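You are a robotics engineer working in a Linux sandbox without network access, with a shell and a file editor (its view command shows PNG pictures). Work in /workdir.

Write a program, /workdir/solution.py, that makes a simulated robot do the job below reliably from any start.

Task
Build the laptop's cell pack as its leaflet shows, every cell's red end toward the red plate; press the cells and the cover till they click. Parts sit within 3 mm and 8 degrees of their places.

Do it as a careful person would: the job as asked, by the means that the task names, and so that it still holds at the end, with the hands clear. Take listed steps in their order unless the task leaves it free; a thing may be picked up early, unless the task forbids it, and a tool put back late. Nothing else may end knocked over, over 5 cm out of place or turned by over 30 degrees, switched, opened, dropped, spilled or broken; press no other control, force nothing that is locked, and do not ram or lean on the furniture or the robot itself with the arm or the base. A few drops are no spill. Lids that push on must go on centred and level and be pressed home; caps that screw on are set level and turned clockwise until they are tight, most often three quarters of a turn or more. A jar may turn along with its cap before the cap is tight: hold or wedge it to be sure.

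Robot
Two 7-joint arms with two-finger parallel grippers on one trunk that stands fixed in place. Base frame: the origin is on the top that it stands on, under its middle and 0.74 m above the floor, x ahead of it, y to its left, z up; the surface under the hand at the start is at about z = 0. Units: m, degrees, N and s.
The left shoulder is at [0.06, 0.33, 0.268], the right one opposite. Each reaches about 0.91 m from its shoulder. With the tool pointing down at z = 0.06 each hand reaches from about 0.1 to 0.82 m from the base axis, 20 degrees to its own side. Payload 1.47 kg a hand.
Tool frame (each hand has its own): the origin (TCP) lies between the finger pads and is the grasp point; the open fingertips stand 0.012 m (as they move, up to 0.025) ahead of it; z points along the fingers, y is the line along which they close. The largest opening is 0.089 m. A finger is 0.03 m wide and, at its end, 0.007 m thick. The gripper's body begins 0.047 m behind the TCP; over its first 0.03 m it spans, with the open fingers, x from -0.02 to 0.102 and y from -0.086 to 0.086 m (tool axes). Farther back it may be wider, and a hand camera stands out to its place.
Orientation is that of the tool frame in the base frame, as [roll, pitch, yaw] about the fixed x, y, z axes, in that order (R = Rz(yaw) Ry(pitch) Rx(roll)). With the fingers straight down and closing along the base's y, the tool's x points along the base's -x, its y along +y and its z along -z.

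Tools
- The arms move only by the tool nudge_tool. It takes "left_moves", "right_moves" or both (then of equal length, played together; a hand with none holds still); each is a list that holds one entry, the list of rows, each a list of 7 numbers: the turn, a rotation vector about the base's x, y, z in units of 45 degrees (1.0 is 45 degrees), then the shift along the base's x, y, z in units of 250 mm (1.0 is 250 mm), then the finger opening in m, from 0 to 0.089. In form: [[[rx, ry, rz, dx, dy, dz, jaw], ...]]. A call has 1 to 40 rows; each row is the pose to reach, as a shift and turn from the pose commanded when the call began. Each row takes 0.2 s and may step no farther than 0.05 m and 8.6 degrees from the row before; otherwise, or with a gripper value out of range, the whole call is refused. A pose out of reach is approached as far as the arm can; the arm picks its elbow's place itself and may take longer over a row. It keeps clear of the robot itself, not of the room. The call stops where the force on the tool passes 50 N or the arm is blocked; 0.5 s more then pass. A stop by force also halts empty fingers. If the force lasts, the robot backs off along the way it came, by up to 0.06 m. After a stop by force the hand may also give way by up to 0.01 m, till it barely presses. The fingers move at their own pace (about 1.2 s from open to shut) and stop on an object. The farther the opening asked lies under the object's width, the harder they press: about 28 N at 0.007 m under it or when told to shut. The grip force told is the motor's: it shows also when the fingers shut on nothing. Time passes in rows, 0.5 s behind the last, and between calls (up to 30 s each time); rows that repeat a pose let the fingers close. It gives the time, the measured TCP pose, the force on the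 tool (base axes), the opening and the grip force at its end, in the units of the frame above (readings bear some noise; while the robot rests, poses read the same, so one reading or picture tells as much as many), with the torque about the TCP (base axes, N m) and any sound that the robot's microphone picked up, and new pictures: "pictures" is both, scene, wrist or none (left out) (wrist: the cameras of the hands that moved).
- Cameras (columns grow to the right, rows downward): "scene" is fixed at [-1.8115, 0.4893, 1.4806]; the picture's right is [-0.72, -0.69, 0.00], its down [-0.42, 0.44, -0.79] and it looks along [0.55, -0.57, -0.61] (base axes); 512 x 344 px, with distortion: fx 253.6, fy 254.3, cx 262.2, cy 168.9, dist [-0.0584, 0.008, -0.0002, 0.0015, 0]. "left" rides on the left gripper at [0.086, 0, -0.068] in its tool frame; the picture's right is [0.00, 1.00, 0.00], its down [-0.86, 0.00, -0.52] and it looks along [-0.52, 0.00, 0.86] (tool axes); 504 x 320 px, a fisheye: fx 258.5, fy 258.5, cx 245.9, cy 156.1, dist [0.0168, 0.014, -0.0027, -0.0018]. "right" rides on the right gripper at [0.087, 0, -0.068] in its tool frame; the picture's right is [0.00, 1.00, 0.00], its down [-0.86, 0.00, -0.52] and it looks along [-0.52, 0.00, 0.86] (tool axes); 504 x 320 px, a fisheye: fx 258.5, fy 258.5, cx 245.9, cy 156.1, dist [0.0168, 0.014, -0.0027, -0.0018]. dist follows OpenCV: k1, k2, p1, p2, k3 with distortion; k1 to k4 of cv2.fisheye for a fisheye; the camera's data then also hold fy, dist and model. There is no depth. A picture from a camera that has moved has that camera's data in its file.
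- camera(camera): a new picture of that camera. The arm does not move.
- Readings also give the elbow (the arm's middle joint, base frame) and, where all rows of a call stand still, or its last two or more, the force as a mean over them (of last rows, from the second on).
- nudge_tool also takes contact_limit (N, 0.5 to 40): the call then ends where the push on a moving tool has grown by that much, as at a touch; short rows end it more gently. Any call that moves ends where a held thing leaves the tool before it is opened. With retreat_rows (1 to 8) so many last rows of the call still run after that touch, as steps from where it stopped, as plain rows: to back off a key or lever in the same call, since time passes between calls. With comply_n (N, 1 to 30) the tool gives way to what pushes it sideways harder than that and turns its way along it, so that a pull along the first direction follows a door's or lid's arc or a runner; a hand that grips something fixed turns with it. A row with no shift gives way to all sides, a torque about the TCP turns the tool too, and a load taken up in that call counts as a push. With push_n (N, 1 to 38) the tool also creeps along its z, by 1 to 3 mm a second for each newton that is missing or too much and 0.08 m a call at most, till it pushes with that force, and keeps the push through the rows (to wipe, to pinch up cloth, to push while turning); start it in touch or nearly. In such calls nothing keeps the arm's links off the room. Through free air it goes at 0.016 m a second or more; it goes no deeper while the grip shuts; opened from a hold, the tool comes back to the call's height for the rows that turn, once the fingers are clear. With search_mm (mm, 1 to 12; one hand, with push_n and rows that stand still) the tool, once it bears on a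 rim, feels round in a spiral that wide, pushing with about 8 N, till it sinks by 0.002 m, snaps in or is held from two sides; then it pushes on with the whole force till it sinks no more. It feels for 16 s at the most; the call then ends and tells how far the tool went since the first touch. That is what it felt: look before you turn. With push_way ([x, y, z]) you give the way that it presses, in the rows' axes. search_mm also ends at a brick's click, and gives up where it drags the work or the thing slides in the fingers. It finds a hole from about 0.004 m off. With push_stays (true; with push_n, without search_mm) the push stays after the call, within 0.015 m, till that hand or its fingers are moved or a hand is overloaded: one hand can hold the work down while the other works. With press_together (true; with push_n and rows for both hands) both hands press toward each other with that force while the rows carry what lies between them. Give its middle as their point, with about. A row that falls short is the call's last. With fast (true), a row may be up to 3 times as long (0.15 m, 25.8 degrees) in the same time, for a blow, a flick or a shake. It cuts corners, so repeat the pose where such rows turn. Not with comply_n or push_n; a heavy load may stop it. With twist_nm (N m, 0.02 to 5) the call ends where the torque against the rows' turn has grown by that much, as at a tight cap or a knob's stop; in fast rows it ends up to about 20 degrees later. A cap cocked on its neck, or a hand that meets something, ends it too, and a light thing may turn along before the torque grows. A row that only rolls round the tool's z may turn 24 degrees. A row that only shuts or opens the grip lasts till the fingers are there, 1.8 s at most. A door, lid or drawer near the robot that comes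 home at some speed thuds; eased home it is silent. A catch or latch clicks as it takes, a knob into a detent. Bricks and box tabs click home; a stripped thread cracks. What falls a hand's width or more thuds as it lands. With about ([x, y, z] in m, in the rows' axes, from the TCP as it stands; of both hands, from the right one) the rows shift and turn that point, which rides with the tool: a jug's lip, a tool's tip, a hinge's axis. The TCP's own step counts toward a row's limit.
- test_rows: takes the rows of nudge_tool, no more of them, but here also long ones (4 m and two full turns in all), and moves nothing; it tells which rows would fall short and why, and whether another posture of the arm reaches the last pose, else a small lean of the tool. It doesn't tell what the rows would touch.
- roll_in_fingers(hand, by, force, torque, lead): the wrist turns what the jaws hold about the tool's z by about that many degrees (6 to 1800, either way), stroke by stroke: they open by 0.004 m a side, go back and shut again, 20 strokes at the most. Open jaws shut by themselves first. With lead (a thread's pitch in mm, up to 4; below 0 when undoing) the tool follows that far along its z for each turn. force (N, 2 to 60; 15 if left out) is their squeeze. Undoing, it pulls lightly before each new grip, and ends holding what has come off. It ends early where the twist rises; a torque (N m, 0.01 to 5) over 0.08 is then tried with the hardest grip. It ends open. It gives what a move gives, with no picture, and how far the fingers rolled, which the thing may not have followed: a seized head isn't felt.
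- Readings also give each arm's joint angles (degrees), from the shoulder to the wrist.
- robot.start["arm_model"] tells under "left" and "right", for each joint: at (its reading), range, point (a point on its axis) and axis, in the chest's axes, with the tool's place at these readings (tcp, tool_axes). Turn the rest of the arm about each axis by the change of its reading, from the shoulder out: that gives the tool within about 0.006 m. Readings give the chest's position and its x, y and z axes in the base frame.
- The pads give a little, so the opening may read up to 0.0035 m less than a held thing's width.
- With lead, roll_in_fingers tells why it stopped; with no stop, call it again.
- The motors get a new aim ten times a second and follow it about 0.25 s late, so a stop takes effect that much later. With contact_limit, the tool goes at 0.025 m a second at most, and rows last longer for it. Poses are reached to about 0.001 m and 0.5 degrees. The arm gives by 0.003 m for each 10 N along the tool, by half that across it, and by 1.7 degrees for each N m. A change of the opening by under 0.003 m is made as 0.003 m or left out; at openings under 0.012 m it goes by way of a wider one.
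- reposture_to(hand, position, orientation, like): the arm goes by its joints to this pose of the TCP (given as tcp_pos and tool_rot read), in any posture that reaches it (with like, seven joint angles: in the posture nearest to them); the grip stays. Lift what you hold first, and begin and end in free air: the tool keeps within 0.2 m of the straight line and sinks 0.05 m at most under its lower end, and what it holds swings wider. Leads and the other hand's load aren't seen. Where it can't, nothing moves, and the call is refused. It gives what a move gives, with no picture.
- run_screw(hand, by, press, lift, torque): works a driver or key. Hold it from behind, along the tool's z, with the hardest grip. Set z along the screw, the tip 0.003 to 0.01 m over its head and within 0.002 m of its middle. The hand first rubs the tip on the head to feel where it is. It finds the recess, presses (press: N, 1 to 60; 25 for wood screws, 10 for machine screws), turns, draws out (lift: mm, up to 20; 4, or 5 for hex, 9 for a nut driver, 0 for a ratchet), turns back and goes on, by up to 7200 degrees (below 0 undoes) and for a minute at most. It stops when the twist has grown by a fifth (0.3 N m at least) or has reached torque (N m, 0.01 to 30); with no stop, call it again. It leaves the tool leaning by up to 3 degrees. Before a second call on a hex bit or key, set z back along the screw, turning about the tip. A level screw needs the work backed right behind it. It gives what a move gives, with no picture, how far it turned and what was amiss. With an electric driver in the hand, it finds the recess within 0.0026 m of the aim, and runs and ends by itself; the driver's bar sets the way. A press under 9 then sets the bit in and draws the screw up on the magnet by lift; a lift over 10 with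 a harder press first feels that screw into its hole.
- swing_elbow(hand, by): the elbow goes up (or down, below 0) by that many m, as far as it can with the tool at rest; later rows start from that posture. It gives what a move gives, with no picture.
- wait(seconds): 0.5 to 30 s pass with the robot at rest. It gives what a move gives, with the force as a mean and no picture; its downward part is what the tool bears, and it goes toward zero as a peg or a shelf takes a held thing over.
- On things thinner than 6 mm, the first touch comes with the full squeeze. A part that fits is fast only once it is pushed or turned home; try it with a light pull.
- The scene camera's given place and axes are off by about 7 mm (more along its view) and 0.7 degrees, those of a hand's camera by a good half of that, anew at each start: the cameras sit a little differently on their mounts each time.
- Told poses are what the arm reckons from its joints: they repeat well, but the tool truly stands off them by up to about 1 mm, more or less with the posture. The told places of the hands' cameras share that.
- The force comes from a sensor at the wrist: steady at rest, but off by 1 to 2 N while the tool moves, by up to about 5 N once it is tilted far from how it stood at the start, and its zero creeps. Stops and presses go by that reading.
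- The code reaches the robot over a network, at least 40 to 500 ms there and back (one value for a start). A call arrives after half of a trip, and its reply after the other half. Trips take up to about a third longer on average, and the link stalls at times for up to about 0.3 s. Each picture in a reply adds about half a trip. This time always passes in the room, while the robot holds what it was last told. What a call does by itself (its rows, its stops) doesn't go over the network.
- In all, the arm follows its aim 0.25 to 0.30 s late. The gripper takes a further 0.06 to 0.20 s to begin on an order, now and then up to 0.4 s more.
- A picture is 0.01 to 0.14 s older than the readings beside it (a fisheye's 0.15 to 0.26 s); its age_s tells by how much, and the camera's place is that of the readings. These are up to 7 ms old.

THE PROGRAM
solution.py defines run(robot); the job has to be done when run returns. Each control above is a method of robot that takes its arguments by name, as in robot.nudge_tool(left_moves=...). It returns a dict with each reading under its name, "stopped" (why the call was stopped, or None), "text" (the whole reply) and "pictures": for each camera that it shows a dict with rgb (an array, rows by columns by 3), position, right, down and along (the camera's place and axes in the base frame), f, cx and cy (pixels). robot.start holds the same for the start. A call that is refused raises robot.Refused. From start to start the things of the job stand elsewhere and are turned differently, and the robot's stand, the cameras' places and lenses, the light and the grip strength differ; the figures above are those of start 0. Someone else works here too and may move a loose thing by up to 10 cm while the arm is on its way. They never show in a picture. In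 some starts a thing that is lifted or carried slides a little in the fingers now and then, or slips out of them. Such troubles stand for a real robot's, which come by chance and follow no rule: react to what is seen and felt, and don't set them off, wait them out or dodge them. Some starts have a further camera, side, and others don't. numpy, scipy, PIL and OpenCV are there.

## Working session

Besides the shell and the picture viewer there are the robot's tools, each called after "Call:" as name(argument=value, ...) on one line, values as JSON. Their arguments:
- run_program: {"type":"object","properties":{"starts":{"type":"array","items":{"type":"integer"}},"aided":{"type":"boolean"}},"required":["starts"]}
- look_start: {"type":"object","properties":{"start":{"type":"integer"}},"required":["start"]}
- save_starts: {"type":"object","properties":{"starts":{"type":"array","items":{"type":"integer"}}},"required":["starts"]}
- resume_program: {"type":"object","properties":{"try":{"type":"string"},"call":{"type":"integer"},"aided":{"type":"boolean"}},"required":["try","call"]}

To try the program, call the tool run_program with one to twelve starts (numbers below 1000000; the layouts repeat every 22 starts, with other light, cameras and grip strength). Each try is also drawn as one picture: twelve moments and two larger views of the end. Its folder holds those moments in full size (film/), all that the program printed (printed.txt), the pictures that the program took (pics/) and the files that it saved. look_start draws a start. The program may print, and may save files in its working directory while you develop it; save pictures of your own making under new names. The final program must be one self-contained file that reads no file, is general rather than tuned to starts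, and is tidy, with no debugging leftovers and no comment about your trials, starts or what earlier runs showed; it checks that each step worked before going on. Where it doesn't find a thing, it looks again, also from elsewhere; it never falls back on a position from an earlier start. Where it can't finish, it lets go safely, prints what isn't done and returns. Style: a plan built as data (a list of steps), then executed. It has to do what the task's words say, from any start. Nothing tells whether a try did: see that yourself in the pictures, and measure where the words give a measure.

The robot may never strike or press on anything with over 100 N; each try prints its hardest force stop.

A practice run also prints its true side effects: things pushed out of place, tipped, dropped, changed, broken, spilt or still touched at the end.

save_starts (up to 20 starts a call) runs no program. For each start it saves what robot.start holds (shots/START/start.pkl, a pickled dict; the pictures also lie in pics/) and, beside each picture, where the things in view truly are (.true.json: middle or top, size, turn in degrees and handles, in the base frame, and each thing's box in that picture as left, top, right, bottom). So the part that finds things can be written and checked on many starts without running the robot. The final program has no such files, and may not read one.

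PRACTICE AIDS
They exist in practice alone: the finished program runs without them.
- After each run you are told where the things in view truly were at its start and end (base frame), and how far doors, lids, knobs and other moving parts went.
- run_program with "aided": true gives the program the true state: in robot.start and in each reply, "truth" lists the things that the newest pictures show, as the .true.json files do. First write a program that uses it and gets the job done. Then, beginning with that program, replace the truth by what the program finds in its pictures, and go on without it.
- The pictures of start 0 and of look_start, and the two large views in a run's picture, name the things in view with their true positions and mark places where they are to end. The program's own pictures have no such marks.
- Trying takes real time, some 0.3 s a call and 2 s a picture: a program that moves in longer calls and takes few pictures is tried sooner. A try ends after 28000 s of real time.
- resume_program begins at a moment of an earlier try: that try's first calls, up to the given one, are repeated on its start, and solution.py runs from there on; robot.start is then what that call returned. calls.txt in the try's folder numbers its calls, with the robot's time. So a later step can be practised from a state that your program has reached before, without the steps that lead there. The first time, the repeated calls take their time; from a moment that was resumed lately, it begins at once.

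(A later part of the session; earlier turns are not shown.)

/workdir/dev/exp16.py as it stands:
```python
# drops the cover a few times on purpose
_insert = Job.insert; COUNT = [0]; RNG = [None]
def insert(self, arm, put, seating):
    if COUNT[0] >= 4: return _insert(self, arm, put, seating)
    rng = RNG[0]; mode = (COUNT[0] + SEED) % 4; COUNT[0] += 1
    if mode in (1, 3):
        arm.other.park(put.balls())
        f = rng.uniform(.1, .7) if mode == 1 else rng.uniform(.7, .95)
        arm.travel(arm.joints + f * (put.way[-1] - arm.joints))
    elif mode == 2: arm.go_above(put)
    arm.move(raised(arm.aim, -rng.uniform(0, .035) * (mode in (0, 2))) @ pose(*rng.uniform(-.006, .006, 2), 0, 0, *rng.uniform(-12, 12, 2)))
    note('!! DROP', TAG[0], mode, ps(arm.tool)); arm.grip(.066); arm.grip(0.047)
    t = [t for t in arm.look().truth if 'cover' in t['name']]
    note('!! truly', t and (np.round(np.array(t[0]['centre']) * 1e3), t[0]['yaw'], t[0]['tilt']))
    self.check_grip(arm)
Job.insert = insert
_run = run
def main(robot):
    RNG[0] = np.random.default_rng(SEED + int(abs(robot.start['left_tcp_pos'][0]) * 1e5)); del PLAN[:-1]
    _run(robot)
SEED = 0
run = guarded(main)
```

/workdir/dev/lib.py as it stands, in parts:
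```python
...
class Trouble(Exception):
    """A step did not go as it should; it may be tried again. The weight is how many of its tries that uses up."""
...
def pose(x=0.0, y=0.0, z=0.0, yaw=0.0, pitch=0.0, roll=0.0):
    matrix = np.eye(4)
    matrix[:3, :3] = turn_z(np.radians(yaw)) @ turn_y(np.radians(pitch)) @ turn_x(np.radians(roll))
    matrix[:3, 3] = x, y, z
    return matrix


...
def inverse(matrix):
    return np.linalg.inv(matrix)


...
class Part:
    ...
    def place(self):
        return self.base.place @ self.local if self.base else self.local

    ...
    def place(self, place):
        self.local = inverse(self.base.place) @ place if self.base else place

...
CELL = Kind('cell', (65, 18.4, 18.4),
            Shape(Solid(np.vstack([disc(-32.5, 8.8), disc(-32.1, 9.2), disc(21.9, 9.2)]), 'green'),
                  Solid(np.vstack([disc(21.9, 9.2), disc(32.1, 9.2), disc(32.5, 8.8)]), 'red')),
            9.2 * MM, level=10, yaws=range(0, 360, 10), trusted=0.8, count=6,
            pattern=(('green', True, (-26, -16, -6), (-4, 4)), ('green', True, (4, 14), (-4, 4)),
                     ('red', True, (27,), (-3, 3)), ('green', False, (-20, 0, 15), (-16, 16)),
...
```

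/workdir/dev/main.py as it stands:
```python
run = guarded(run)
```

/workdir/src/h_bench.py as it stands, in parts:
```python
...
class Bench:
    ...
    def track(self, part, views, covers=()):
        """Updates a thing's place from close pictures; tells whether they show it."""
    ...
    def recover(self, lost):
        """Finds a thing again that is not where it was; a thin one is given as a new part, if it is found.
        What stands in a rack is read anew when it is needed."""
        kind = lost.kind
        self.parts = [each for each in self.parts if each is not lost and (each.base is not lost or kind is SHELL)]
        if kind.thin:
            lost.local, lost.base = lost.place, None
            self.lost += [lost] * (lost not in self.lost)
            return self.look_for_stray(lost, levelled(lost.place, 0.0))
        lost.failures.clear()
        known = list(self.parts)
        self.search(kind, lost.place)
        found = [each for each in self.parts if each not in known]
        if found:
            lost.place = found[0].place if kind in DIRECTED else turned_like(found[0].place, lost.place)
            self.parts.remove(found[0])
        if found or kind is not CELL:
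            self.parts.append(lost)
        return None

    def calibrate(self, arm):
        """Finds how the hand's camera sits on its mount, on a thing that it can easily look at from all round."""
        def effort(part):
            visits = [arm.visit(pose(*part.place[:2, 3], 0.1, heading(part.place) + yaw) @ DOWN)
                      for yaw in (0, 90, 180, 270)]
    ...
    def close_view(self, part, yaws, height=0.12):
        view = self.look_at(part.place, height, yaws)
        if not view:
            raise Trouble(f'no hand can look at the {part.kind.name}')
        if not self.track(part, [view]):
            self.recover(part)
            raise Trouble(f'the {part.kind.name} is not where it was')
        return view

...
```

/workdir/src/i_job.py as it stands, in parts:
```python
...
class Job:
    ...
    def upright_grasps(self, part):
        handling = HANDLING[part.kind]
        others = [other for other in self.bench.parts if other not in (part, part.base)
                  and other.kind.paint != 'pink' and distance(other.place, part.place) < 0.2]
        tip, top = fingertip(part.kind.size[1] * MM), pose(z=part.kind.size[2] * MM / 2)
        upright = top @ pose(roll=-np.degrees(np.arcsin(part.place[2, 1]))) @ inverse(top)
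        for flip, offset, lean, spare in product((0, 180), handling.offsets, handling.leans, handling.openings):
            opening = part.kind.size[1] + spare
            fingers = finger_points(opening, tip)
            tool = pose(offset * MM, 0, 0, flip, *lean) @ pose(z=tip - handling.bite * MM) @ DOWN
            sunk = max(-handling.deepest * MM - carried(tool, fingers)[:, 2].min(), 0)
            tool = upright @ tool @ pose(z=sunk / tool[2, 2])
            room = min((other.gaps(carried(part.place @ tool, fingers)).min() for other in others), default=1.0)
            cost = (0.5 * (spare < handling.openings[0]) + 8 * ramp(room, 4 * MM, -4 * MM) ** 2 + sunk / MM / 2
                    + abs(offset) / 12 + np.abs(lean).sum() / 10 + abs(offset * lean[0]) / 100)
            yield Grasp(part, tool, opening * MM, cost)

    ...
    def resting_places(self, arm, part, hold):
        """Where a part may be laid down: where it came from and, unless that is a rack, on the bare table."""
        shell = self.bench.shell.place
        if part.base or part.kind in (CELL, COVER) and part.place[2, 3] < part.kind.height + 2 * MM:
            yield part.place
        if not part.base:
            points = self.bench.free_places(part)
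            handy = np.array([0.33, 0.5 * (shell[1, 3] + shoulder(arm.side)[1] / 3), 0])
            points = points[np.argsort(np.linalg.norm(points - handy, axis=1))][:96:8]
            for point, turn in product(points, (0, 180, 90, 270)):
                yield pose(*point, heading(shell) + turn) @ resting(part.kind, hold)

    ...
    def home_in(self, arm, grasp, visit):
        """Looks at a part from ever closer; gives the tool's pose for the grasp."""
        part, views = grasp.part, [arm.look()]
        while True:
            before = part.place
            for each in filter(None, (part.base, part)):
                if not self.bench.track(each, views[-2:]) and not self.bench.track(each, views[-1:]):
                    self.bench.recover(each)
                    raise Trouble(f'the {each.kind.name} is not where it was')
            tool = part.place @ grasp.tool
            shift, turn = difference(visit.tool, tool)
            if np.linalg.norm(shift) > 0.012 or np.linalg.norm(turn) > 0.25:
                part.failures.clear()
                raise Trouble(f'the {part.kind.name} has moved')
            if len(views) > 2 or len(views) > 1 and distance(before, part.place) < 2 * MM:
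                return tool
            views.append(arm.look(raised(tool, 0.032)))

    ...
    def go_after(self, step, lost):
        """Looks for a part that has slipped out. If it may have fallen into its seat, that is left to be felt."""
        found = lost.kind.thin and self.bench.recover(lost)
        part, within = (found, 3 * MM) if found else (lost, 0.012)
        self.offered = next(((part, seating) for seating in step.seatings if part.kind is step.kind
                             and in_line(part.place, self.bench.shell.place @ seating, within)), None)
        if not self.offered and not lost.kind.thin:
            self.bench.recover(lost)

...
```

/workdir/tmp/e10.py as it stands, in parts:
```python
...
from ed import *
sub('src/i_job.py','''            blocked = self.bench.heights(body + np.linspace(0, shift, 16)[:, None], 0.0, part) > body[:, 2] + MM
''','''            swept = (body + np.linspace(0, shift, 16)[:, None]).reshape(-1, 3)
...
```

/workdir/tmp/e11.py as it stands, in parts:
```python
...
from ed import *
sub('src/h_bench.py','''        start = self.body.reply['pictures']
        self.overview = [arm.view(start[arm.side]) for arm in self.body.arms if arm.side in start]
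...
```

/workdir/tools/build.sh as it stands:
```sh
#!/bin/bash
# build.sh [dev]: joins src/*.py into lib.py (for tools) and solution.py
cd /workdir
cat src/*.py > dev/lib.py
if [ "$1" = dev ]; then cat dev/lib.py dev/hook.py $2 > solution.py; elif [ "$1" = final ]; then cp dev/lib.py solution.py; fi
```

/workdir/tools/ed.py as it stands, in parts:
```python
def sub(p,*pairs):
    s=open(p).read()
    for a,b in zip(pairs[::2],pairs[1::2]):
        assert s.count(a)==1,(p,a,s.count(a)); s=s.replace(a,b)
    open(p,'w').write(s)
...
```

```bash
cd /workdir; cat > tmp/e1.py <<'EOF'
import sys; sys.path.insert(0,'tools')
from ed import *
p='src/h_bench.py'
sub(p,'''        """Finds a thing again that is not where it was; a thin one is given as a new part, if it is found.
        What stands in a rack is read anew when it is needed."""''','''        """Looks for a thing that is not where it was, and gives it if it is found; a thin one as a new part.
        What stands in a rack is read anew when it is needed."""''',
'''            self.parts.append(lost)
        return None
''','''            self.parts.append(lost)
        return lost if found else None

    def missed(self, part):
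        """Looks for a thing that a close picture does not show; gives the trouble that this makes."""
        return Trouble(f'the {part.kind.name} is not where it was', 1 if self.recover(part) else 4)
''',
'''            self.recover(part)
            raise Trouble(f'the {part.kind.name} is not where it was')
        return view''','''            raise self.missed(part)
        return view''')
p='src/i_job.py'
sub(p,'''                    self.bench.recover(each)
                    raise Trouble(f'the {each.kind.name} is not where it was')
''','''                    raise self.bench.missed(each)
''','''        shell = self.bench.shell
        if not self.bench.track(shell, views, covers):
            self.bench.recover(shell)
            raise Trouble('the shell is not where it was')
''','''        if not self.bench.track(self.bench.shell, views, covers):
            raise self.bench.missed(self.bench.shell)
''',
'''        upright = top @ pose(roll=-np.degrees(np.arcsin(part.place[2, 1]))) @ inverse(top)
''','''        upright = top @ pose(roll=-np.degrees(np.arcsin(part.place[2, 1])) * part.kind.thin) @ inverse(top)
''',
"found = lost.kind.thin and self.bench.recover(lost)","found = lost.kind is not CELL and self.bench.recover(lost)",
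"if not self.offered and not lost.kind.thin:","if not self.offered and lost.kind is CELL:")
EOF
python3 tmp/e1.py; sed -i 's/^SEED = 0/SEED = 2/' dev/exp16.py; tools/build.sh dev dev/exp16.py
```

```text
(no output)
```

Call:
run_program(starts=[18,7,21], aided=true)

```text
start 18: the program ran to its end; ended at 301 s after 170 calls; force stops 0; side effects: none; picture: runs/044_start18/film.png
truly, at the start (base frame, m): lower battery shell middle [0.262, 0.33, 0.006], turned -90.0 degrees; black contact plate middle [0.404, 0.523, 0.014], turned -71.0 degrees; white contact plate middle [0.378, 0.599, 0.014], turned -71.0 degrees; white contact plate middle [0.417, 0.485, 0.014], turned -71.0 degrees; red contact plate middle [0.391, 0.561, 0.014], turned -71.0 degrees; green guard board middle [0.365, 0.103, 0.014], turned -99.0 degrees; green lithium cell middle [0.316, 0.718, 0.009], turned -26.0 degrees; green lithium cell middle [0.174, 0.589, 0.009], turned 50.0 degrees; green lithium cell middle [0.438, 0.395, 0.009], turned 10.0 degrees; green lithium cell middle [0.446, 0.193, 0.009], turned 51.0 degrees; green lithium cell middle [0.173, 0.331, 0.009], turned 66.0 degrees; green lithium cell middle [0.131, 0.005, 0.009], turned -39.0 degrees; battery cover middle [0.352, 0.328, 0.01], turned -91.0 degrees; pink plate rack middle [0.398, 0.542, 0.006], turned -71.0 degrees; battery leaflet middle [0.641, 0.34, 0.133], turned -78.0 degrees; pink cell rest middle [0.258, 0.55, 0.004], turned -90.0 degrees
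truly, at the end (base frame, m): lower battery shell middle [0.262, 0.332, 0.006], turned -90.0 degrees; black contact plate middle [0.404, 0.523, 0.014], turned -71.0 degrees; white contact plate middle [0.378, 0.599, 0.014], turned -71.0 degrees; white contact plate middle [0.417, 0.485, 0.014], turned -71.0 degrees; red contact plate middle [0.391, 0.561, 0.014], turned -71.0 degrees; green guard board middle [0.365, 0.103, 0.014], turned -99.0 degrees; green lithium cell middle [0.316, 0.718, 0.009], turned -26.0 degrees; green lithium cell middle [0.174, 0.589, 0.009], turned 50.0 degrees; green lithium cell middle [0.438, 0.395, 0.009], turned 10.0 degrees; green lithium cell middle [0.446, 0.193, 0.009], turned 51.0 degrees; green lithium cell middle [0.173, 0.331, 0.009], turned 66.0 degrees; green lithium cell middle [0.131, 0.005, 0.009], turned -39.0 degrees; battery cover middle [0.262, 0.332, 0.015], turned -90.0 degrees
cover: the cover has slipped out
cover: the cover has slipped out
cover: the cover has slipped out
cover: the cover has slipped out
The pack is built.

start 7: the program ran to its end; ended at 344 s after 182 calls; force stops 1, the hardest at 50 N; side effects: none; picture: runs/044_start7/film.png
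truly, at the start (base frame, m): lower battery shell middle [0.292, -0.088, 0.006], turned -62.0 degrees; black contact plate middle [0.353, 0.15, 0.014], turned -87.0 degrees; white contact plate middle [0.348, 0.23, 0.014], turned -87.0 degrees; white contact plate middle [0.355, 0.11, 0.014], turned -87.0 degrees; red contact plate middle [0.35, 0.19, 0.014], turned -87.0 degrees; green guard board middle [0.42, -0.252, 0.014], turned -102.0 degrees; green lithium cell middle [0.149, 0.232, 0.009], turned -88.0 degrees; green lithium cell middle [0.438, 0.219, 0.009], turned 99.0 degrees; green lithium cell middle [0.091, -0.045, 0.009], turned -140.0 degrees; green lithium cell middle [0.163, -0.135, 0.009], turned -64.0 degrees; green lithium cell middle [0.411, -0.378, 0.009], turned -29.0 degrees; green lithium cell middle [0.148, -0.244, 0.009], turned 94.0 degrees; battery cover middle [0.437, -0.041, 0.01], turned 89.0 degrees; pink board rack middle [0.42, -0.252, 0.006], turned -102.0 degrees; battery leaflet middle [0.618, -0.088, 0.133], turned -97.0 degrees; pink plate rack middle [0.351, 0.17, 0.006], turned -87.0 degrees
truly, at the end (base frame, m): lower battery shell middle [0.292, -0.089, 0.006], turned -62.0 degrees; black contact plate middle [0.353, 0.15, 0.014], turned -87.0 degrees; white contact plate middle [0.348, 0.23, 0.014], turned -87.0 degrees; white contact plate middle [0.355, 0.11, 0.014], turned -87.0 degrees; red contact plate middle [0.35, 0.19, 0.014], turned -87.0 degrees; green guard board middle [0.42, -0.252, 0.014], turned -102.0 degrees; green lithium cell middle [0.149, 0.232, 0.009], turned -88.0 degrees; green lithium cell middle [0.438, 0.219, 0.009], turned 99.0 degrees; green lithium cell middle [0.091, -0.045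, 0.009], turned -140.0 degrees; green lithium cell middle [0.163, -0.135, 0.009], turned -64.0 degrees; green lithium cell middle [0.411, -0.378, 0.009], turned -29.0 degrees; green lithium cell middle [0.148, -0.244, 0.009], turned 94.0 degrees; battery cover middle [0.292, -0.089, 0.015], turned -62.0 degrees; letter d keycap middle [0.271, -0.506, 0.006], turned -70.0 degrees; letter c keycap middle [0.322, -0.506, 0.006], turned -96.0 degrees; enter keycap middle [0.369, -0.563, 0.006], turned -84.0 degrees
cover: the cover has slipped out
cover: the cover has slipped out
cover: the cover has slipped out
cover: the cover has slipped out
cover: the left hand was stopped in row 2 (left hand): the force on the tool passed its limit at 50 N (the readings are from after the stop); the commanded pose is now the measured one
The pack is built.

start 21: the program ran to its end; ended at 324 s after 164 calls; force stops 0; side effects: none; picture: runs/044_start21/film.png
truly, at the start (base frame, m): lower battery shell middle [0.243, -0.075, 0.006], turned 103.0 degrees; black contact plate middle [0.38, 0.173, 0.014], turned -91.0 degrees; white contact plate middle [0.382, 0.253, 0.014], turned -91.0 degrees; white contact plate middle [0.38, 0.133, 0.014], turned -91.0 degrees; red contact plate middle [0.381, 0.213, 0.014], turned -91.0 degrees; green guard board middle [0.367, -0.261, 0.014], turned -94.0 degrees; green lithium cell middle [0.223, 0.313, 0.009], turned 10.0 degrees; green lithium cell middle [0.057, 0.155, 0.009], turned -95.0 degrees; green lithium cell middle [0.463, 0.041, 0.009], turned -78.0 degrees; green lithium cell middle [0.116, -0.236, 0.009], turned -38.0 degrees; green lithium cell middle [0.525, -0.269, 0.009], turned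 -100.0 degrees; green lithium cell middle [0.294, -0.384, 0.009], turned 167.0 degrees; battery cover middle [0.384, -0.067, 0.01], turned -98.0 degrees; pink plate rack middle [0.381, 0.193, 0.006], turned -91.0 degrees; battery leaflet middle [0.626, 0.043, 0.133], turned -88.0 degrees; pink board rack middle [0.367, -0.261, 0.006], turned -94.0 degrees
truly, at the end (base frame, m): lower battery shell middle [0.243, -0.075, 0.006], turned 102.0 degrees; white contact plate middle [0.382, 0.253, 0.014], turned -91.0 degrees; white contact plate middle [0.38, 0.133, 0.014], turned -91.0 degrees; red contact plate middle [0.381, 0.213, 0.014], turned -91.0 degrees; green guard board middle [0.367, -0.261, 0.014], turned -94.0 degrees; green lithium cell middle [0.223, 0.313, 0.009], turned 10.0 degrees; green lithium cell middle [0.057, 0.155, 0.009], turned -95.0 degrees; green lithium cell middle [0.463, 0.041, 0.009], turned -78.0 degrees; green lithium cell middle [0.116, -0.236, 0.009], turned -38.0 degrees; green lithium cell middle [0.525, -0.269, 0.009], turned -100.0 degrees; green lithium cell middle [0.294, -0.384, 0.009], turned 167.0 degrees; battery cover middle [0.243, -0.075, 0.015], turned 102.0 degrees; pink plate rack middle [0.381, 0.193, 0.006], turned -91.0 degrees; pink cell rest middle [0.258, 0.15, 0.004], turned -90.0 degrees; battery leaflet middle [0.626, 0.043, 0.133], turned -88.0 degrees
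cover: the cover has slipped out
cover: the cover has slipped out
cover: the cover has slipped out
cover: the cover has slipped out
The pack is built.
```

```bash
cd /workdir; grep -n -B14 -A6 'passed its limit' runs/044_start7/log.txt | cut -c1-200 | head -40; echo; grep -n -B10 'passed its limit' runs/043_start20/log.txt | cut -c1-200 | head -14
```

```text
234-  #162 t310 nud l d[ 0.  0. 15.] r0.0 n3 -> [290.3 -86.1  47.1] g68.4 F[ 0.6  0.1 -0.2]  
235- press_home
236-   over left (0.0 0.0 50.0|-0.0) lean 0
237-  #163 t312 nud l d[-0.53  0.2  32.2 ] r0.2 n4 PIC51 -> [289.9 -86.2  79. ] g68.4 F[0.5 0.1 0. ]  
238-  #164 t313 nud l d[ 0.58 -1.53 -4.7 ] r0.5 n1 -> [290.8 -87.7  74.2] g68.4 F[ 0.7  0.  -0.4]  
239-  #165 t315 nud l d[0. 0. 0.] r0.0 n1 -> [290.5 -87.4  74.4] g0.0 F[ 0.5  0.1 -0.2]  
240-  #166 t318 nud l d[  0.    0.  -28.9] r0.0 n15 lim3 -> [290.7 -88.1  50.2] g0.0 F[0.6 0.3 0.9]  STOP stopped in row 15 (left hand): the force on the tool changed by as much as was asked; the comm
241-  #167 t320 nud l d[ 0.   0.  -1.8] r0.0 n3 -> [291.  -88.7  50.1] g0.0 F[0.1 1.1 3.8]  
242-  #168 t321 nud l d[ 0.   0.  -1.8] r0.0 n3 -> [290.9 -88.7  50. ] g0.0 F[0.4 0.8 5.6]  
243-  #169 t323 nud l d[ 0.   0.  -1.8] r0.0 n3 -> [291.  -88.8  49.9] g0.0 F[-0.4  2.5  9.6]  
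244-  #170 t324 nud l d[ 0.   0.  -1.8] r0.0 n3 -> [291.1 -88.9  49.7] g0.0 F[-1.7  4.6 14. ]  
245-  #171 t326 nud l d[ 0.   0.  -1.8] r0.0 n3 -> [291.1 -88.9  49.7] g0.0 F[-2.2  5.8 16.3]  
246-  #172 t327 nud l d[ 0.   0.  -1.8] r0.0 n3 -> [291.  -89.2  49.6] g0.0 F[-3.3  7.7 20.6]  
247-  #173 t328 nud l d[ 0.   0.  -1.8] r0.0 n3 -> [291.  -89.1  48.4] g0.0 F[-4.3  8.9 23.3] snap 
248:  #174 t330 nud l d[ 0.3 -1.  20.8] r0.1 n5 -> [290.9 -89.2  49.4] g0.0 F[ 0.8 -0.4  0.7]  STOP stopped in row 2 (left hand): the force on the tool passed its limit at 50 N (the readings are from 
249:!! STOP 174 stopped in row 2 (left hand): the force on the tool passed its limit at 50 N (the readings are from after the stop); the commanded pose is now the measured one
250:!! TROUBLE in move : the left hand was stopped in row 2 (left hand): the force on the tool passed its limit at 50 N (the readings are from after the stop); the commanded pose is now the measured o
251-  #175 t331 nud l d[ 0.   0.  50.6] r0.0 n2 -> [291.4 -89.4  99.2] g0.0 F[0.5 0.2 0. ]  
252-== STEP cover cpu 31
253- press_home
254-   over left (0.0 0.0 50.0|-0.0) lean 0
255-  #176 t332 nud l d[  0.05   0.97 -19.9 ] r0.2 n3 PIC52 -> [290.6 -88.3  80. ] g0.0 F[0.6 0.3 0. ]  
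256-  #177 t333 nud l d[ 0.15 -0.88 -5.  ] r0.2 n1 -> [291.1 -88.9  74.6] g0.0 F[ 0.5  0.  -0.1]  

236-   over left (-0.0 -0.0 50.0|180.0) lean 0
237-  #157 t278 nud l d[ 4.31 15.32 30.21] r0.5 n4 PIC45 -> [210.5 -86.9  79.1] g68.1 F[-0.5  0.   0.1]  
238-  #158 t279 nud l d[-1.64 -0.28 -4.8 ] r0.1 n1 -> [208.9 -87.   74.9] g68.1 F[-0.6 -0.1  0. ]  
239-  #159 t281 nud l d[0. 0. 0.] r0.0 n1 -> [209. -87.  75.] g0.0 F[-0.5 -0.1  0. ]  
240-  #160 t285 nud l d[  0.    -0.16 -29.  ] r0.0 n15 lim3 -> [209.1 -87.3  50.2] g0.0 F[-0.5  0.1  0.6]  STOP stopped in row 15 (left hand): the force on the tool changed by as much as was asked; th
241-  #161 t286 nud l d[ 0.   0.  -1.8] r0.0 n3 -> [209.3 -87.6  50. ] g0.0 F[-1.1  1.7  4.6]  
242-  #162 t287 nud l d[ 0.   0.  -1.8] r0.0 n3 -> [209.4 -87.7  49.9] g0.0 F[-1.6  3.   7.2]  
243-  #163 t289 nud l d[ 0.   0.  -1.8] r0.0 n3 -> [209.3 -87.8  49.8] g0.0 F[-1.4  3.6 10.7]  
244-  #164 t290 nud l d[ 0.   0.  -1.8] r0.0 n3 -> [209.4 -88.   49.6] g0.0 F[-2.2  5.9 15.4]  
245-  #165 t291 nud l d[ 0.   0.  -1.8] r0.0 n3 -> [209.4 -88.1  49.6] g0.0 F[-2.6  7.  17.7]  
246:  #166 t293 nud l d[ 0.   0.  -1.8] r0.0 n3 -> [209.3 -87.5  49. ] g0.0 F[-0.7  0.4  1.5] snap STOP stopped in row 3 (left hand): the force on the tool passed its limit at 50 N (the readings are f
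247:!! STOP 166 stopped in row 3 (left hand): the force on the tool passed its limit at 50 N (the readings are from after the stop); the commanded pose is now the measured one
```

```bash
cd /workdir; grep -c '!! STOP.*passed its limit' runs/*/log.txt | grep -v ':0'; for f in runs/03[01]*/log.txt runs/044*/log.txt; do grep 'snap' $f | tail -1 | cut -c1-120; grep -A1 'snap' $f | tail -1 | cut -c1-120; done
```

```text
runs/030_start2/log.txt:1
runs/034_start19/log.txt:2
runs/034_start21/log.txt:6
runs/037_start18/log.txt:1
runs/037_start21/log.txt:1
runs/043_start20/log.txt:1
runs/044_start7/log.txt:1
  #395 t672 nud l d[ 0.   0.  -1.8] r0.0 n3 -> [275.5 -29.   48.4] g0.0 F[-2.6  4.9 13.9] snap 
  #396 t674 nud l d[ 0.4 -0.6 15.5] r0.2 n4 -> [275.1 -28.8  58.1] g0.0 F[-0.6 -0.1 -0.1]  
  #367 t645 nud r d[ 0.   0.  -1.8] r0.0 n3 -> [267.7 -50.6  48.4] g0.0 F[-2.6 -5.7 21.1] snap 
  #368 t646 nud r d[ 0.5  1.  17.5] r0.0 n4 -> [267.6 -51.   58.1] g0.0 F[ 0.2 -0.8 -0.2]  
  #357 t597 nud r d[  0.   0. -29.] r0.0 n15 lim3 -> [253.  -12.6  45.1] g0.0 F[-0.1 -0.8  1.4] snap STOP stopped in row
  #358 t598 nud r d[ 0.  0. 10.] r0.0 n3 -> [252.6 -13.   54.9] g0.0 F[ 0.2  0.  -0.2]  
  #451 t766 nud r d[ 0.   0.  -1.8] r0.0 n3 -> [212.5 352.3  49.5] g0.0 F[ 0.3 -0.6  0.2] snap STOP stopped in row 3 (ri
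!! STOP 451 stopped in row 3 (right hand): the force on the tool passed its limit at 50 N (the readings are from after t
  #286 t482 nud l d[ 0.   0.  -1.8] r0.0 n3 -> [217.5 424.4  44.6] g0.0 F[-1.1 -1.2 16.1] snap 
  #287 t484 nud l d[ 0.8 -0.2 15.2] r0.1 n4 -> [217.4 423.9  54.4] g0.0 F[ 0.2  0.  -0.2]  
  #424 t697 nud l d[ 0.   0.  -1.8] r0.0 n3 -> [253.6 -60.9  48.4] g0.0 F[-1.3  5.5 15.1] snap 
  #425 t699 nud l d[ 0.5 -0.9 17.5] r0.2 n4 -> [252.5 -61.1  57.8] g0.0 F[ 0.2  0.4 -0.5]  
  #364 t651 nud l d[ 0.   0.  -1.8] r0.0 n3 -> [147.8  19.8  48.6] g0.0 F[-1.5  3.7 15.5] snap 
  #365 t652 nud l d[ 0.2 -1.  15.7] r0.2 n4 -> [148.1  20.   58.6] g0.0 F[ 0.2 -0.5  0.2]  
  #509 t942 nud r d[ 0.   0.  -1.8] r0.0 n3 -> [251.7 367.2  50.9] g0.0 F[-2.  -5.4 14. ] snap 
  #510 t944 nud r d[ 0.7  1.5 20.9] r0.3 n5 -> [252.5 366.7  61. ] g0.0 F[-0.2  0.9  0.4]  
  #436 t908 nud r d[ 0.   0.  -1.8] r0.0 n3 -> [228.9 359.2  52.4] g0.0 F[-2.1 -6.6 17.8] snap 
  #437 t910 nud r d[ 0.9  3.1 24.2] r0.4 n5 -> [228.9 358.8  61.9] g0.0 F[ 0.  -0.1  0.6]  
  #166 t294 nud r d[ 0.   0.  -1.8] r0.0 n3 -> [262.  332.   48.5] g0.0 F[ -3.8 -13.7  22.5] snap 
  #167 t296 nud r d[ 0.4  1.8 26.1] r0.3 n6 -> [262.3 332.3  58.7] g0.0 F[ 0.3 -0.3 -0.9]  
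  #161 t318 nud l d[ 0.   0.  -1.8] r0.0 n3 -> [242.1 -74.   48.6] g0.0 F[-2.5  7.6 19.6] snap 
  #162 t320 nud l d[ 0.1 -0.7 19.2] r0.1 n4 -> [242.2 -73.6  58.3] g0.0 F[ 0.6 -0.6 -0.5]  
  #173 t328 nud l d[ 0.   0.  -1.8] r0.0 n3 -> [291.  -89.1  48.4] g0.0 F[-4.3  8.9 23.3] snap 
  #174 t330 nud l d[ 0.3 -1.  20.8] r0.1 n5 -> [290.9 -89.2  49.4] g0.0 F[ 0.8 -0.4  0.7]  STOP stopped in row 2 (left h
```

```bash
cd /workdir; cp -r src tmp/src_v5; tools/build.sh dev dev/main.py
```

```text
(no output)
```

Call:
run_program(starts=[34,15,16,18,19,20,21], aided=true)

```text
start 34: the program ran to its end; ended at 1091 s after 520 calls; force stops 0; side effects: none; picture: runs/045_start34/film.png
truly, at the start (base frame, m): lower battery shell middle [0.267, -0.083, 0.006], turned -89.0 degrees; black contact plate middle [0.352, 0.167, 0.014], turned -88.0 degrees; white contact plate middle [0.35, 0.247, 0.014], turned -88.0 degrees; white contact plate middle [0.354, 0.127, 0.014], turned -88.0 degrees; red contact plate middle [0.351, 0.207, 0.014], turned -88.0 degrees; green guard board middle [0.347, -0.296, 0.014], turned -72.0 degrees; green lithium cell middle [0.096, 0.19, 0.009], turned 86.0 degrees; green lithium cell middle [0.186, -0.022, 0.009], turned 96.0 degrees; green lithium cell middle [0.135, -0.14, 0.009], turned 17.0 degrees; green lithium cell middle [0.451, -0.256, 0.009], turned 83.0 degrees; green lithium cell middle [0.349, -0.399, 0.009], turned 15.0 degrees; green lithium cell middle [0.192, -0.27, 0.013], turned 172.0 degrees; battery cover middle [0.352, -0.065, 0.01], turned -88.0 degrees; battery leaflet middle [0.508, 0.041, 0.133], turned -89.0 degrees; pink board rack middle [0.347, -0.296, 0.006], turned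 -72.0 degrees; pink plate rack middle [0.352, 0.187, 0.006], turned -88.0 degrees
truly, at the end (base frame, m): lower battery shell middle [0.268, -0.084, 0.006], turned -89.0 degrees; battery cover middle [0.268, -0.084, 0.015], turned -89.0 degrees; letter y keycap middle [0.326, -0.452, 0.006], turned 80.0 degrees; letter m keycap middle [0.274, -0.452, 0.006], turned -105.0 degrees; letter c keycap middle [0.322, -0.506, 0.006], turned -96.0 degrees; pink board rack middle [0.348, -0.296, 0.006], turned -71.0 degrees; letter d keycap middle [0.271, -0.506, 0.006], turned -70.0 degrees; enter keycap middle [0.369, -0.563, 0.006], turned -84.0 degrees; letter r keycap middle [0.222, -0.452, 0.006], turned -78.0 degrees; seven keycap middle [0.22, -0.506, 0.006], turned -170.0 degrees; pink cell rest middle [0.247, -0.292, 0.004], turned -87.0 degrees; space bar middle [0.367, -0.676, 0.006], turned -92.0 degrees; key chart middle [0.598, -0.7, 0.133], turned -90.0 degrees; blue desk keyboard middle [0.272, -0.7, 0.013], turned -90.0 degrees
black plate: the left hand was stopped in row 3 (left hand): the held thing left the tool; the commanded pose is now the measured one
second white plate: the left hand was stopped in row 4 (left hand): the held thing left the tool; the commanded pose is now the measured one
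second white plate: the left arm was stopped on its way: stopped (left hand): the held thing left the tool; the commanded pose is now the measured one
cell 4: the right hand was stopped in row 1 (right hand): the held thing left the tool; the commanded pose is now the measured one
The pack is built.

start 15: the program ran to its end; ended at 960 s after 455 calls; force stops 0; side effects: none; picture: runs/045_start15/film.png
truly, at the start (base frame, m): lower battery shell middle [0.218, 0.01, 0.006], turned 82.0 degrees; black contact plate middle [0.387, 0.232, 0.014], turned -89.0 degrees; white contact plate middle [0.386, 0.312, 0.014], turned -89.0 degrees; white contact plate middle [0.387, 0.192, 0.014], turned -89.0 degrees; red contact plate middle [0.386, 0.272, 0.014], turned -89.0 degrees; green guard board middle [0.36, -0.204, 0.014], turned -84.0 degrees; green lithium cell middle [0.244, 0.32, 0.014], turned -11.0 degrees; green lithium cell middle [0.442, 0.078, 0.009], turned -165.0 degrees; green lithium cell middle [0.055, 0.161, 0.009], turned -121.0 degrees; green lithium cell middle [0.476, -0.159, 0.009], turned -40.0 degrees; green lithium cell middle [0.311, -0.305, 0.009], turned -13.0 degrees; green lithium cell middle [0.163, -0.207, 0.009], turned -41.0 degrees; battery cover middle [0.329, 0.019, 0.01], turned -87.0 degrees; battery leaflet middle [0.594, 0.106, 0.133], turned -91.0 degrees; pink board rack middle [0.36, -0.204, 0.006], turned -84.0 degrees; pink plate rack middle [0.386, 0.252, 0.006], turned -89.0 degrees
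truly, at the end (base frame, m): lower battery shell middle [0.22, 0.011, 0.006], turned 82.0 degrees; black contact plate middle [0.208, -0.092, 0.011], turned 83.0 degrees; white contact plate middle [0.218, -0.024, 0.011], turned -97.0 degrees; white contact plate middle [0.227, 0.044, 0.011], turned 83.0 degrees; red contact plate middle [0.236, 0.113, 0.011], turned 82.0 degrees; green guard board middle [0.197, 0.014, 0.012], turned 82.0 degrees; green lithium cell middle [0.242, 0.077, 0.012], turned 82.0 degrees; green lithium cell middle [0.22, 0.08, 0.012], turned 82.0 degrees; green lithium cell middle [0.201, -0.056, 0.012], turned 82.0 degrees; green lithium cell middle [0.211, 0.012, 0.012], turned 82.0 degrees; green lithium cell middle [0.233, 0.009, 0.012], turned 82.0 degrees; battery cover middle [0.22, 0.011, 0.015], turned 82.0 degrees; pink board rack middle [0.36, -0.204, 0.006], turned -84.0 degrees; letter y keycap middle [0.326, -0.352, 0.006], turned 80.0 degrees; pink cell rest middle [0.258, -0.19, 0.004], turned -90.0 degrees; letter m keycap middle [0.274, -0.352, 0.006], turned -105.0 degrees
second white plate: the left hand was stopped in row 3 (left hand): the held thing left the tool; the commanded pose is now the measured one
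cell 2: the right hand was stopped in row 2 (right hand): the held thing left the tool; the commanded pose is now the measured one
cell 4: the right arm was stopped on its way: stopped (right hand): the held thing left the tool; the commanded pose is now the measured one
cell 4: the right hand was stopped in row 2 (right hand): the held thing left the tool; the commanded pose is now the measured one
The pack is built.

start 16: the program ran to its end; ended at 710 s after 373 calls; force stops 0; side effects: none; picture: runs/045_start16/film.png
truly, at the start (base frame, m): lower battery shell middle [0.162, 0.014, 0.006], turned -48.0 degrees; black contact plate middle [0.355, 0.218, 0.014], turned -87.0 degrees; white contact plate middle [0.351, 0.298, 0.014], turned -87.0 degrees; white contact plate middle [0.356, 0.178, 0.014], turned -87.0 degrees; red contact plate middle [0.353, 0.258, 0.014], turned -87.0 degrees; green guard board middle [0.321, -0.214, 0.014], turned -86.0 degrees; green lithium cell middle [0.35, 0.391, 0.009], turned 102.0 degrees; green lithium cell middle [0.433, 0.249, 0.009], turned 92.0 degrees; green lithium cell middle [0.453, 0.143, 0.009], turned 88.0 degrees; green lithium cell middle [0.446, 0.044, 0.009], turned 98.0 degrees; green lithium cell middle [0.506, -0.208, 0.009], turned -177.0 degrees; green lithium cell middle [0.158, -0.222, 0.014], turned 140.0 degrees; battery cover middle [0.369, 0.005, 0.01], turned -89.0 degrees; battery leaflet middle [0.625, 0.135, 0.133], turned -94.0 degrees; pink plate rack middle [0.354, 0.238, 0.006], turned -87.0 degrees; pink cell rest middle [0.258, 0.25, 0.004], turned -90.0 degrees
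truly, at the end (base frame, m): lower battery shell middle [0.161, 0.011, 0.006], turned -48.0 degrees; battery cover middle [0.161, 0.011, 0.015], turned -48.0 degrees; letter c keycap middle [0.322, -0.406, 0.006], turned -96.0 degrees; enter keycap middle [0.369, -0.463, 0.006], turned -84.0 degrees; pink plate rack middle [0.354, 0.238, 0.006], turned -87.0 degrees; letter y keycap middle [0.326, -0.352, 0.006], turned 80.0 degrees; letter d keycap middle [0.271, -0.406, 0.006], turned -70.0 degrees; letter m keycap middle [0.274, -0.352, 0.006], turned -105.0 degrees; pink cell rest middle [0.258, 0.25, 0.004], turned -90.0 degrees; seven keycap middle [0.22, -0.406, 0.006], turned -170.0 degrees; letter r keycap middle [0.222, -0.352, 0.006], turned -78.0 degrees; space bar middle [0.367, -0.576, 0.006], turned -92.0 degrees; battery leaflet middle [0.625, 0.135, 0.133], turned -94.0 degrees; key chart middle [0.598, -0.6, 0.133], turned -90.0 degrees; blue desk keyboard middle [0.272, -0.6, 0.013], turned -90.0 degrees; pink board rack middle [0.321, -0.214, 0.006], turned -86.0 degrees
cell 6: the fingers do not get down beside the cell
The pack is built.

start 18: the program ran to its end; ended at 778 s after 488 calls; force stops 0; side effects: none; picture: runs/045_start18/film.png
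truly, at the start (base frame, m): lower battery shell middle [0.262, 0.33, 0.006], turned -90.0 degrees; black contact plate middle [0.404, 0.523, 0.014], turned -71.0 degrees; white contact plate middle [0.378, 0.599, 0.014], turned -71.0 degrees; white contact plate middle [0.417, 0.485, 0.014], turned -71.0 degrees; red contact plate middle [0.391, 0.561, 0.014], turned -71.0 degrees; green guard board middle [0.365, 0.103, 0.014], turned -99.0 degrees; green lithium cell middle [0.316, 0.718, 0.009], turned -26.0 degrees; green lithium cell middle [0.174, 0.589, 0.009], turned 50.0 degrees; green lithium cell middle [0.438, 0.395, 0.009], turned 10.0 degrees; green lithium cell middle [0.446, 0.193, 0.009], turned 51.0 degrees; green lithium cell middle [0.173, 0.331, 0.009], turned 66.0 degrees; green lithium cell middle [0.131, 0.005, 0.009], turned -39.0 degrees; battery cover middle [0.352, 0.328, 0.01], turned -91.0 degrees; pink plate rack middle [0.398, 0.542, 0.006], turned -71.0 degrees; battery leaflet middle [0.641, 0.34, 0.133], turned -78.0 degrees; pink cell rest middle [0.258, 0.55, 0.004], turned -90.0 degrees
truly, at the end (base frame, m): lower battery shell middle [0.263, 0.335, 0.006], turned -90.0 degrees; black contact plate middle [0.262, 0.439, 0.011], turned -90.0 degrees; white contact plate middle [0.262, 0.301, 0.011], turned -89.0 degrees; white contact plate middle [0.262, 0.37, 0.011], turned -90.0 degrees; red contact plate middle [0.263, 0.231, 0.011], turned -90.0 degrees; green guard board middle [0.287, 0.335, 0.012], turned -90.0 degrees; green lithium cell middle [0.251, 0.335, 0.012], turned -89.0 degrees; green lithium cell middle [0.273, 0.266, 0.012], turned -90.0 degrees; green lithium cell middle [0.273, 0.335, 0.012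], turned -90.0 degrees; green lithium cell middle [0.273, 0.404, 0.012], turned -90.0 degrees; green lithium cell middle [0.251, 0.404, 0.012], turned -90.0 degrees; green lithium cell middle [0.25, 0.266, 0.012], turned -90.0 degrees; battery cover middle [0.263, 0.335, 0.015], turned -90.0 degrees
cell 1: the cell has moved
cell 5: the cell does not go in
cover: there was no click
cover: there was no click
The pack is built.

start 19: the program ran to its end; ended at 809 s after 432 calls; force stops 0; side effects: none; picture: runs/045_start19/film.png
truly, at the start (base frame, m): lower battery shell middle [0.266, -0.129, 0.006], turned -88.0 degrees; black contact plate middle [0.362, 0.105, 0.014], turned -94.0 degrees; white contact plate middle [0.368, 0.185, 0.014], turned -94.0 degrees; white contact plate middle [0.359, 0.065, 0.014], turned -94.0 degrees; red contact plate middle [0.365, 0.145, 0.014], turned -94.0 degrees; green guard board middle [0.364, -0.345, 0.014], turned -71.0 degrees; green lithium cell middle [0.08, 0.19, 0.009], turned -40.0 degrees; green lithium cell middle [0.12, 0.091, 0.009], turned 103.0 degrees; green lithium cell middle [0.458, 0.062, 0.009], turned -68.0 degrees; green lithium cell middle [0.449, -0.145, 0.009], turned 105.0 degrees; green lithium cell middle [0.15, -0.048, 0.009], turned -135.0 degrees; green lithium cell middle [0.16, -0.308, 0.009], turned -106.0 degrees; battery cover middle [0.351, -0.093, 0.01], turned -88.0 degrees; pink plate rack middle [0.363, 0.125, 0.006], turned -94.0 degrees; pink board rack middle [0.364, -0.345, 0.006], turned -71.0 degrees; pink cell rest middle [0.258, 0.1, 0.004], turned -90.0 degrees
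truly, at the end (base frame, m): lower battery shell middle [0.265, -0.131, 0.006], turned -88.0 degrees; green guard board middle [0.288, -0.13, 0.012], turned -88.0 degrees; green lithium cell middle [0.277, -0.2, 0.012], turned -88.0 degrees; green lithium cell middle [0.274, -0.131, 0.012], turned -88.0 degrees; green lithium cell middle [0.252, -0.132, 0.012], turned -88.0 degrees; green lithium cell middle [0.249, -0.063, 0.012], turned -88.0 degrees; battery cover middle [0.265, -0.131, 0.015], turned -88.0 degrees; letter d keycap middle [0.271, -0.556, 0.006], turned -70.0 degrees; letter c keycap middle [0.322, -0.556, 0.006], turned -96.0 degrees; letter m keycap middle [0.274, -0.502, 0.006], turned -105.0 degrees; pink cell rest middle [0.258, 0.1, 0.004], turned -90.0 degrees; letter y keycap middle [0.326, -0.502, 0.006], turned 80.0 degrees; seven keycap middle [0.22, -0.556, 0.006], turned -170.0 degrees; letter r keycap middle [0.222, -0.502, 0.006], turned -78.0 degrees; pink plate rack middle [0.363, 0.125, 0.006], turned -94.0 degrees; enter keycap middle [0.369, -0.613, 0.006], turned -84.0 degrees
cell 3: the cell is not where it was
cell 6: the right hand falls short
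cell 6: the right hand falls short
cell 6: the left arm does not get to its posture
cell 6: the left hand falls short
cell 6: the left hand was stopped in row 2 (left hand): the held thing left the tool; the commanded pose is now the measured one
The pack is built.

start 20: the program ran to its end; ended at 646 s after 365 calls; force stops 0; side effects: none; picture: runs/045_start20/film.png
truly, at the start (base frame, m): lower battery shell middle [0.212, -0.088, 0.006], turned -108.0 degrees; black contact plate middle [0.432, 0.139, 0.014], turned -88.0 degrees; white contact plate middle [0.429, 0.219, 0.014], turned -88.0 degrees; white contact plate middle [0.433, 0.099, 0.014], turned -88.0 degrees; red contact plate middle [0.431, 0.179, 0.014], turned -88.0 degrees; green guard board middle [0.356, -0.285, 0.014], turned -90.0 degrees; green lithium cell middle [0.524, 0.262, 0.009], turned 139.0 degrees; green lithium cell middle [0.444, -0.042, 0.009], turned 68.0 degrees; green lithium cell middle [0.263, 0.059, 0.009], turned 23.0 degrees; green lithium cell middle [0.072, -0.206, 0.009], turned 13.0 degrees; green lithium cell middle [0.457, -0.228, 0.009], turned -31.0 degrees; green lithium cell middle [0.461, -0.135, 0.009], turned -58.0 degrees; battery cover middle [0.359, -0.055, 0.01], turned -81.0 degrees; battery leaflet middle [0.636, -0.11, 0.133], turned -94.0 degrees; pink board rack middle [0.356, -0.285, 0.006], turned -90.0 degrees; pink plate rack middle [0.431, 0.159, 0.006], turned -88.0 degrees
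truly, at the end (base frame, m): lower battery shell middle [0.211, -0.089, 0.006], turned -108.0 degrees; battery cover middle [0.211, -0.089, 0.015], turned -108.0 degrees; pink plate rack middle [0.431, 0.159, 0.006], turned -88.0 degrees; pink cell rest middle [0.258, 0.15, 0.004], turned -90.0 degrees
The pack is built.

start 21: the program ran to its end; ended at 771 s after 389 calls; force stops 0; side effects: none; picture: runs/045_start21/film.png
truly, at the start (base frame, m): lower battery shell middle [0.243, -0.075, 0.006], turned 103.0 degrees; black contact plate middle [0.38, 0.173, 0.014], turned -91.0 degrees; white contact plate middle [0.382, 0.253, 0.014], turned -91.0 degrees; white contact plate middle [0.38, 0.133, 0.014], turned -91.0 degrees; red contact plate middle [0.381, 0.213, 0.014], turned -91.0 degrees; green guard board middle [0.367, -0.261, 0.014], turned -94.0 degrees; green lithium cell middle [0.223, 0.313, 0.009], turned 10.0 degrees; green lithium cell middle [0.057, 0.155, 0.009], turned -95.0 degrees; green lithium cell middle [0.463, 0.041, 0.009], turned -78.0 degrees; green lithium cell middle [0.116, -0.236, 0.009], turned -38.0 degrees; green lithium cell middle [0.525, -0.269, 0.009], turned -100.0 degrees; green lithium cell middle [0.294, -0.384, 0.009], turned 167.0 degrees; battery cover middle [0.384, -0.067, 0.01], turned -98.0 degrees; pink plate rack middle [0.381, 0.193, 0.006], turned -91.0 degrees; battery leaflet middle [0.626, 0.043, 0.133], turned -88.0 degrees; pink board rack middle [0.367, -0.261, 0.006], turned -94.0 degrees
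truly, at the end (base frame, m): lower battery shell middle [0.245, -0.077, 0.006], turned 103.0 degrees; green guard board middle [0.222, -0.083, 0.012], turned 103.0 degrees; green lithium cell middle [0.257, -0.075, 0.012], turned 103.0 degrees; green lithium cell middle [0.236, -0.079, 0.012], turned 103.0 degrees; green lithium cell middle [0.272, -0.142, 0.012], turned 103.0 degrees; green lithium cell middle [0.22, -0.012, 0.012], turned 103.0 degrees; battery cover middle [0.245, -0.077, 0.015], turned 103.0 degrees; pink plate rack middle [0.381, 0.194, 0.006], turned -91.0 degrees; pink cell rest middle [0.258, 0.15, 0.004], turned -90.0 degrees; battery leaflet middle [0.626, 0.043, 0.133], turned -88.0 degrees
The pack is built.
```

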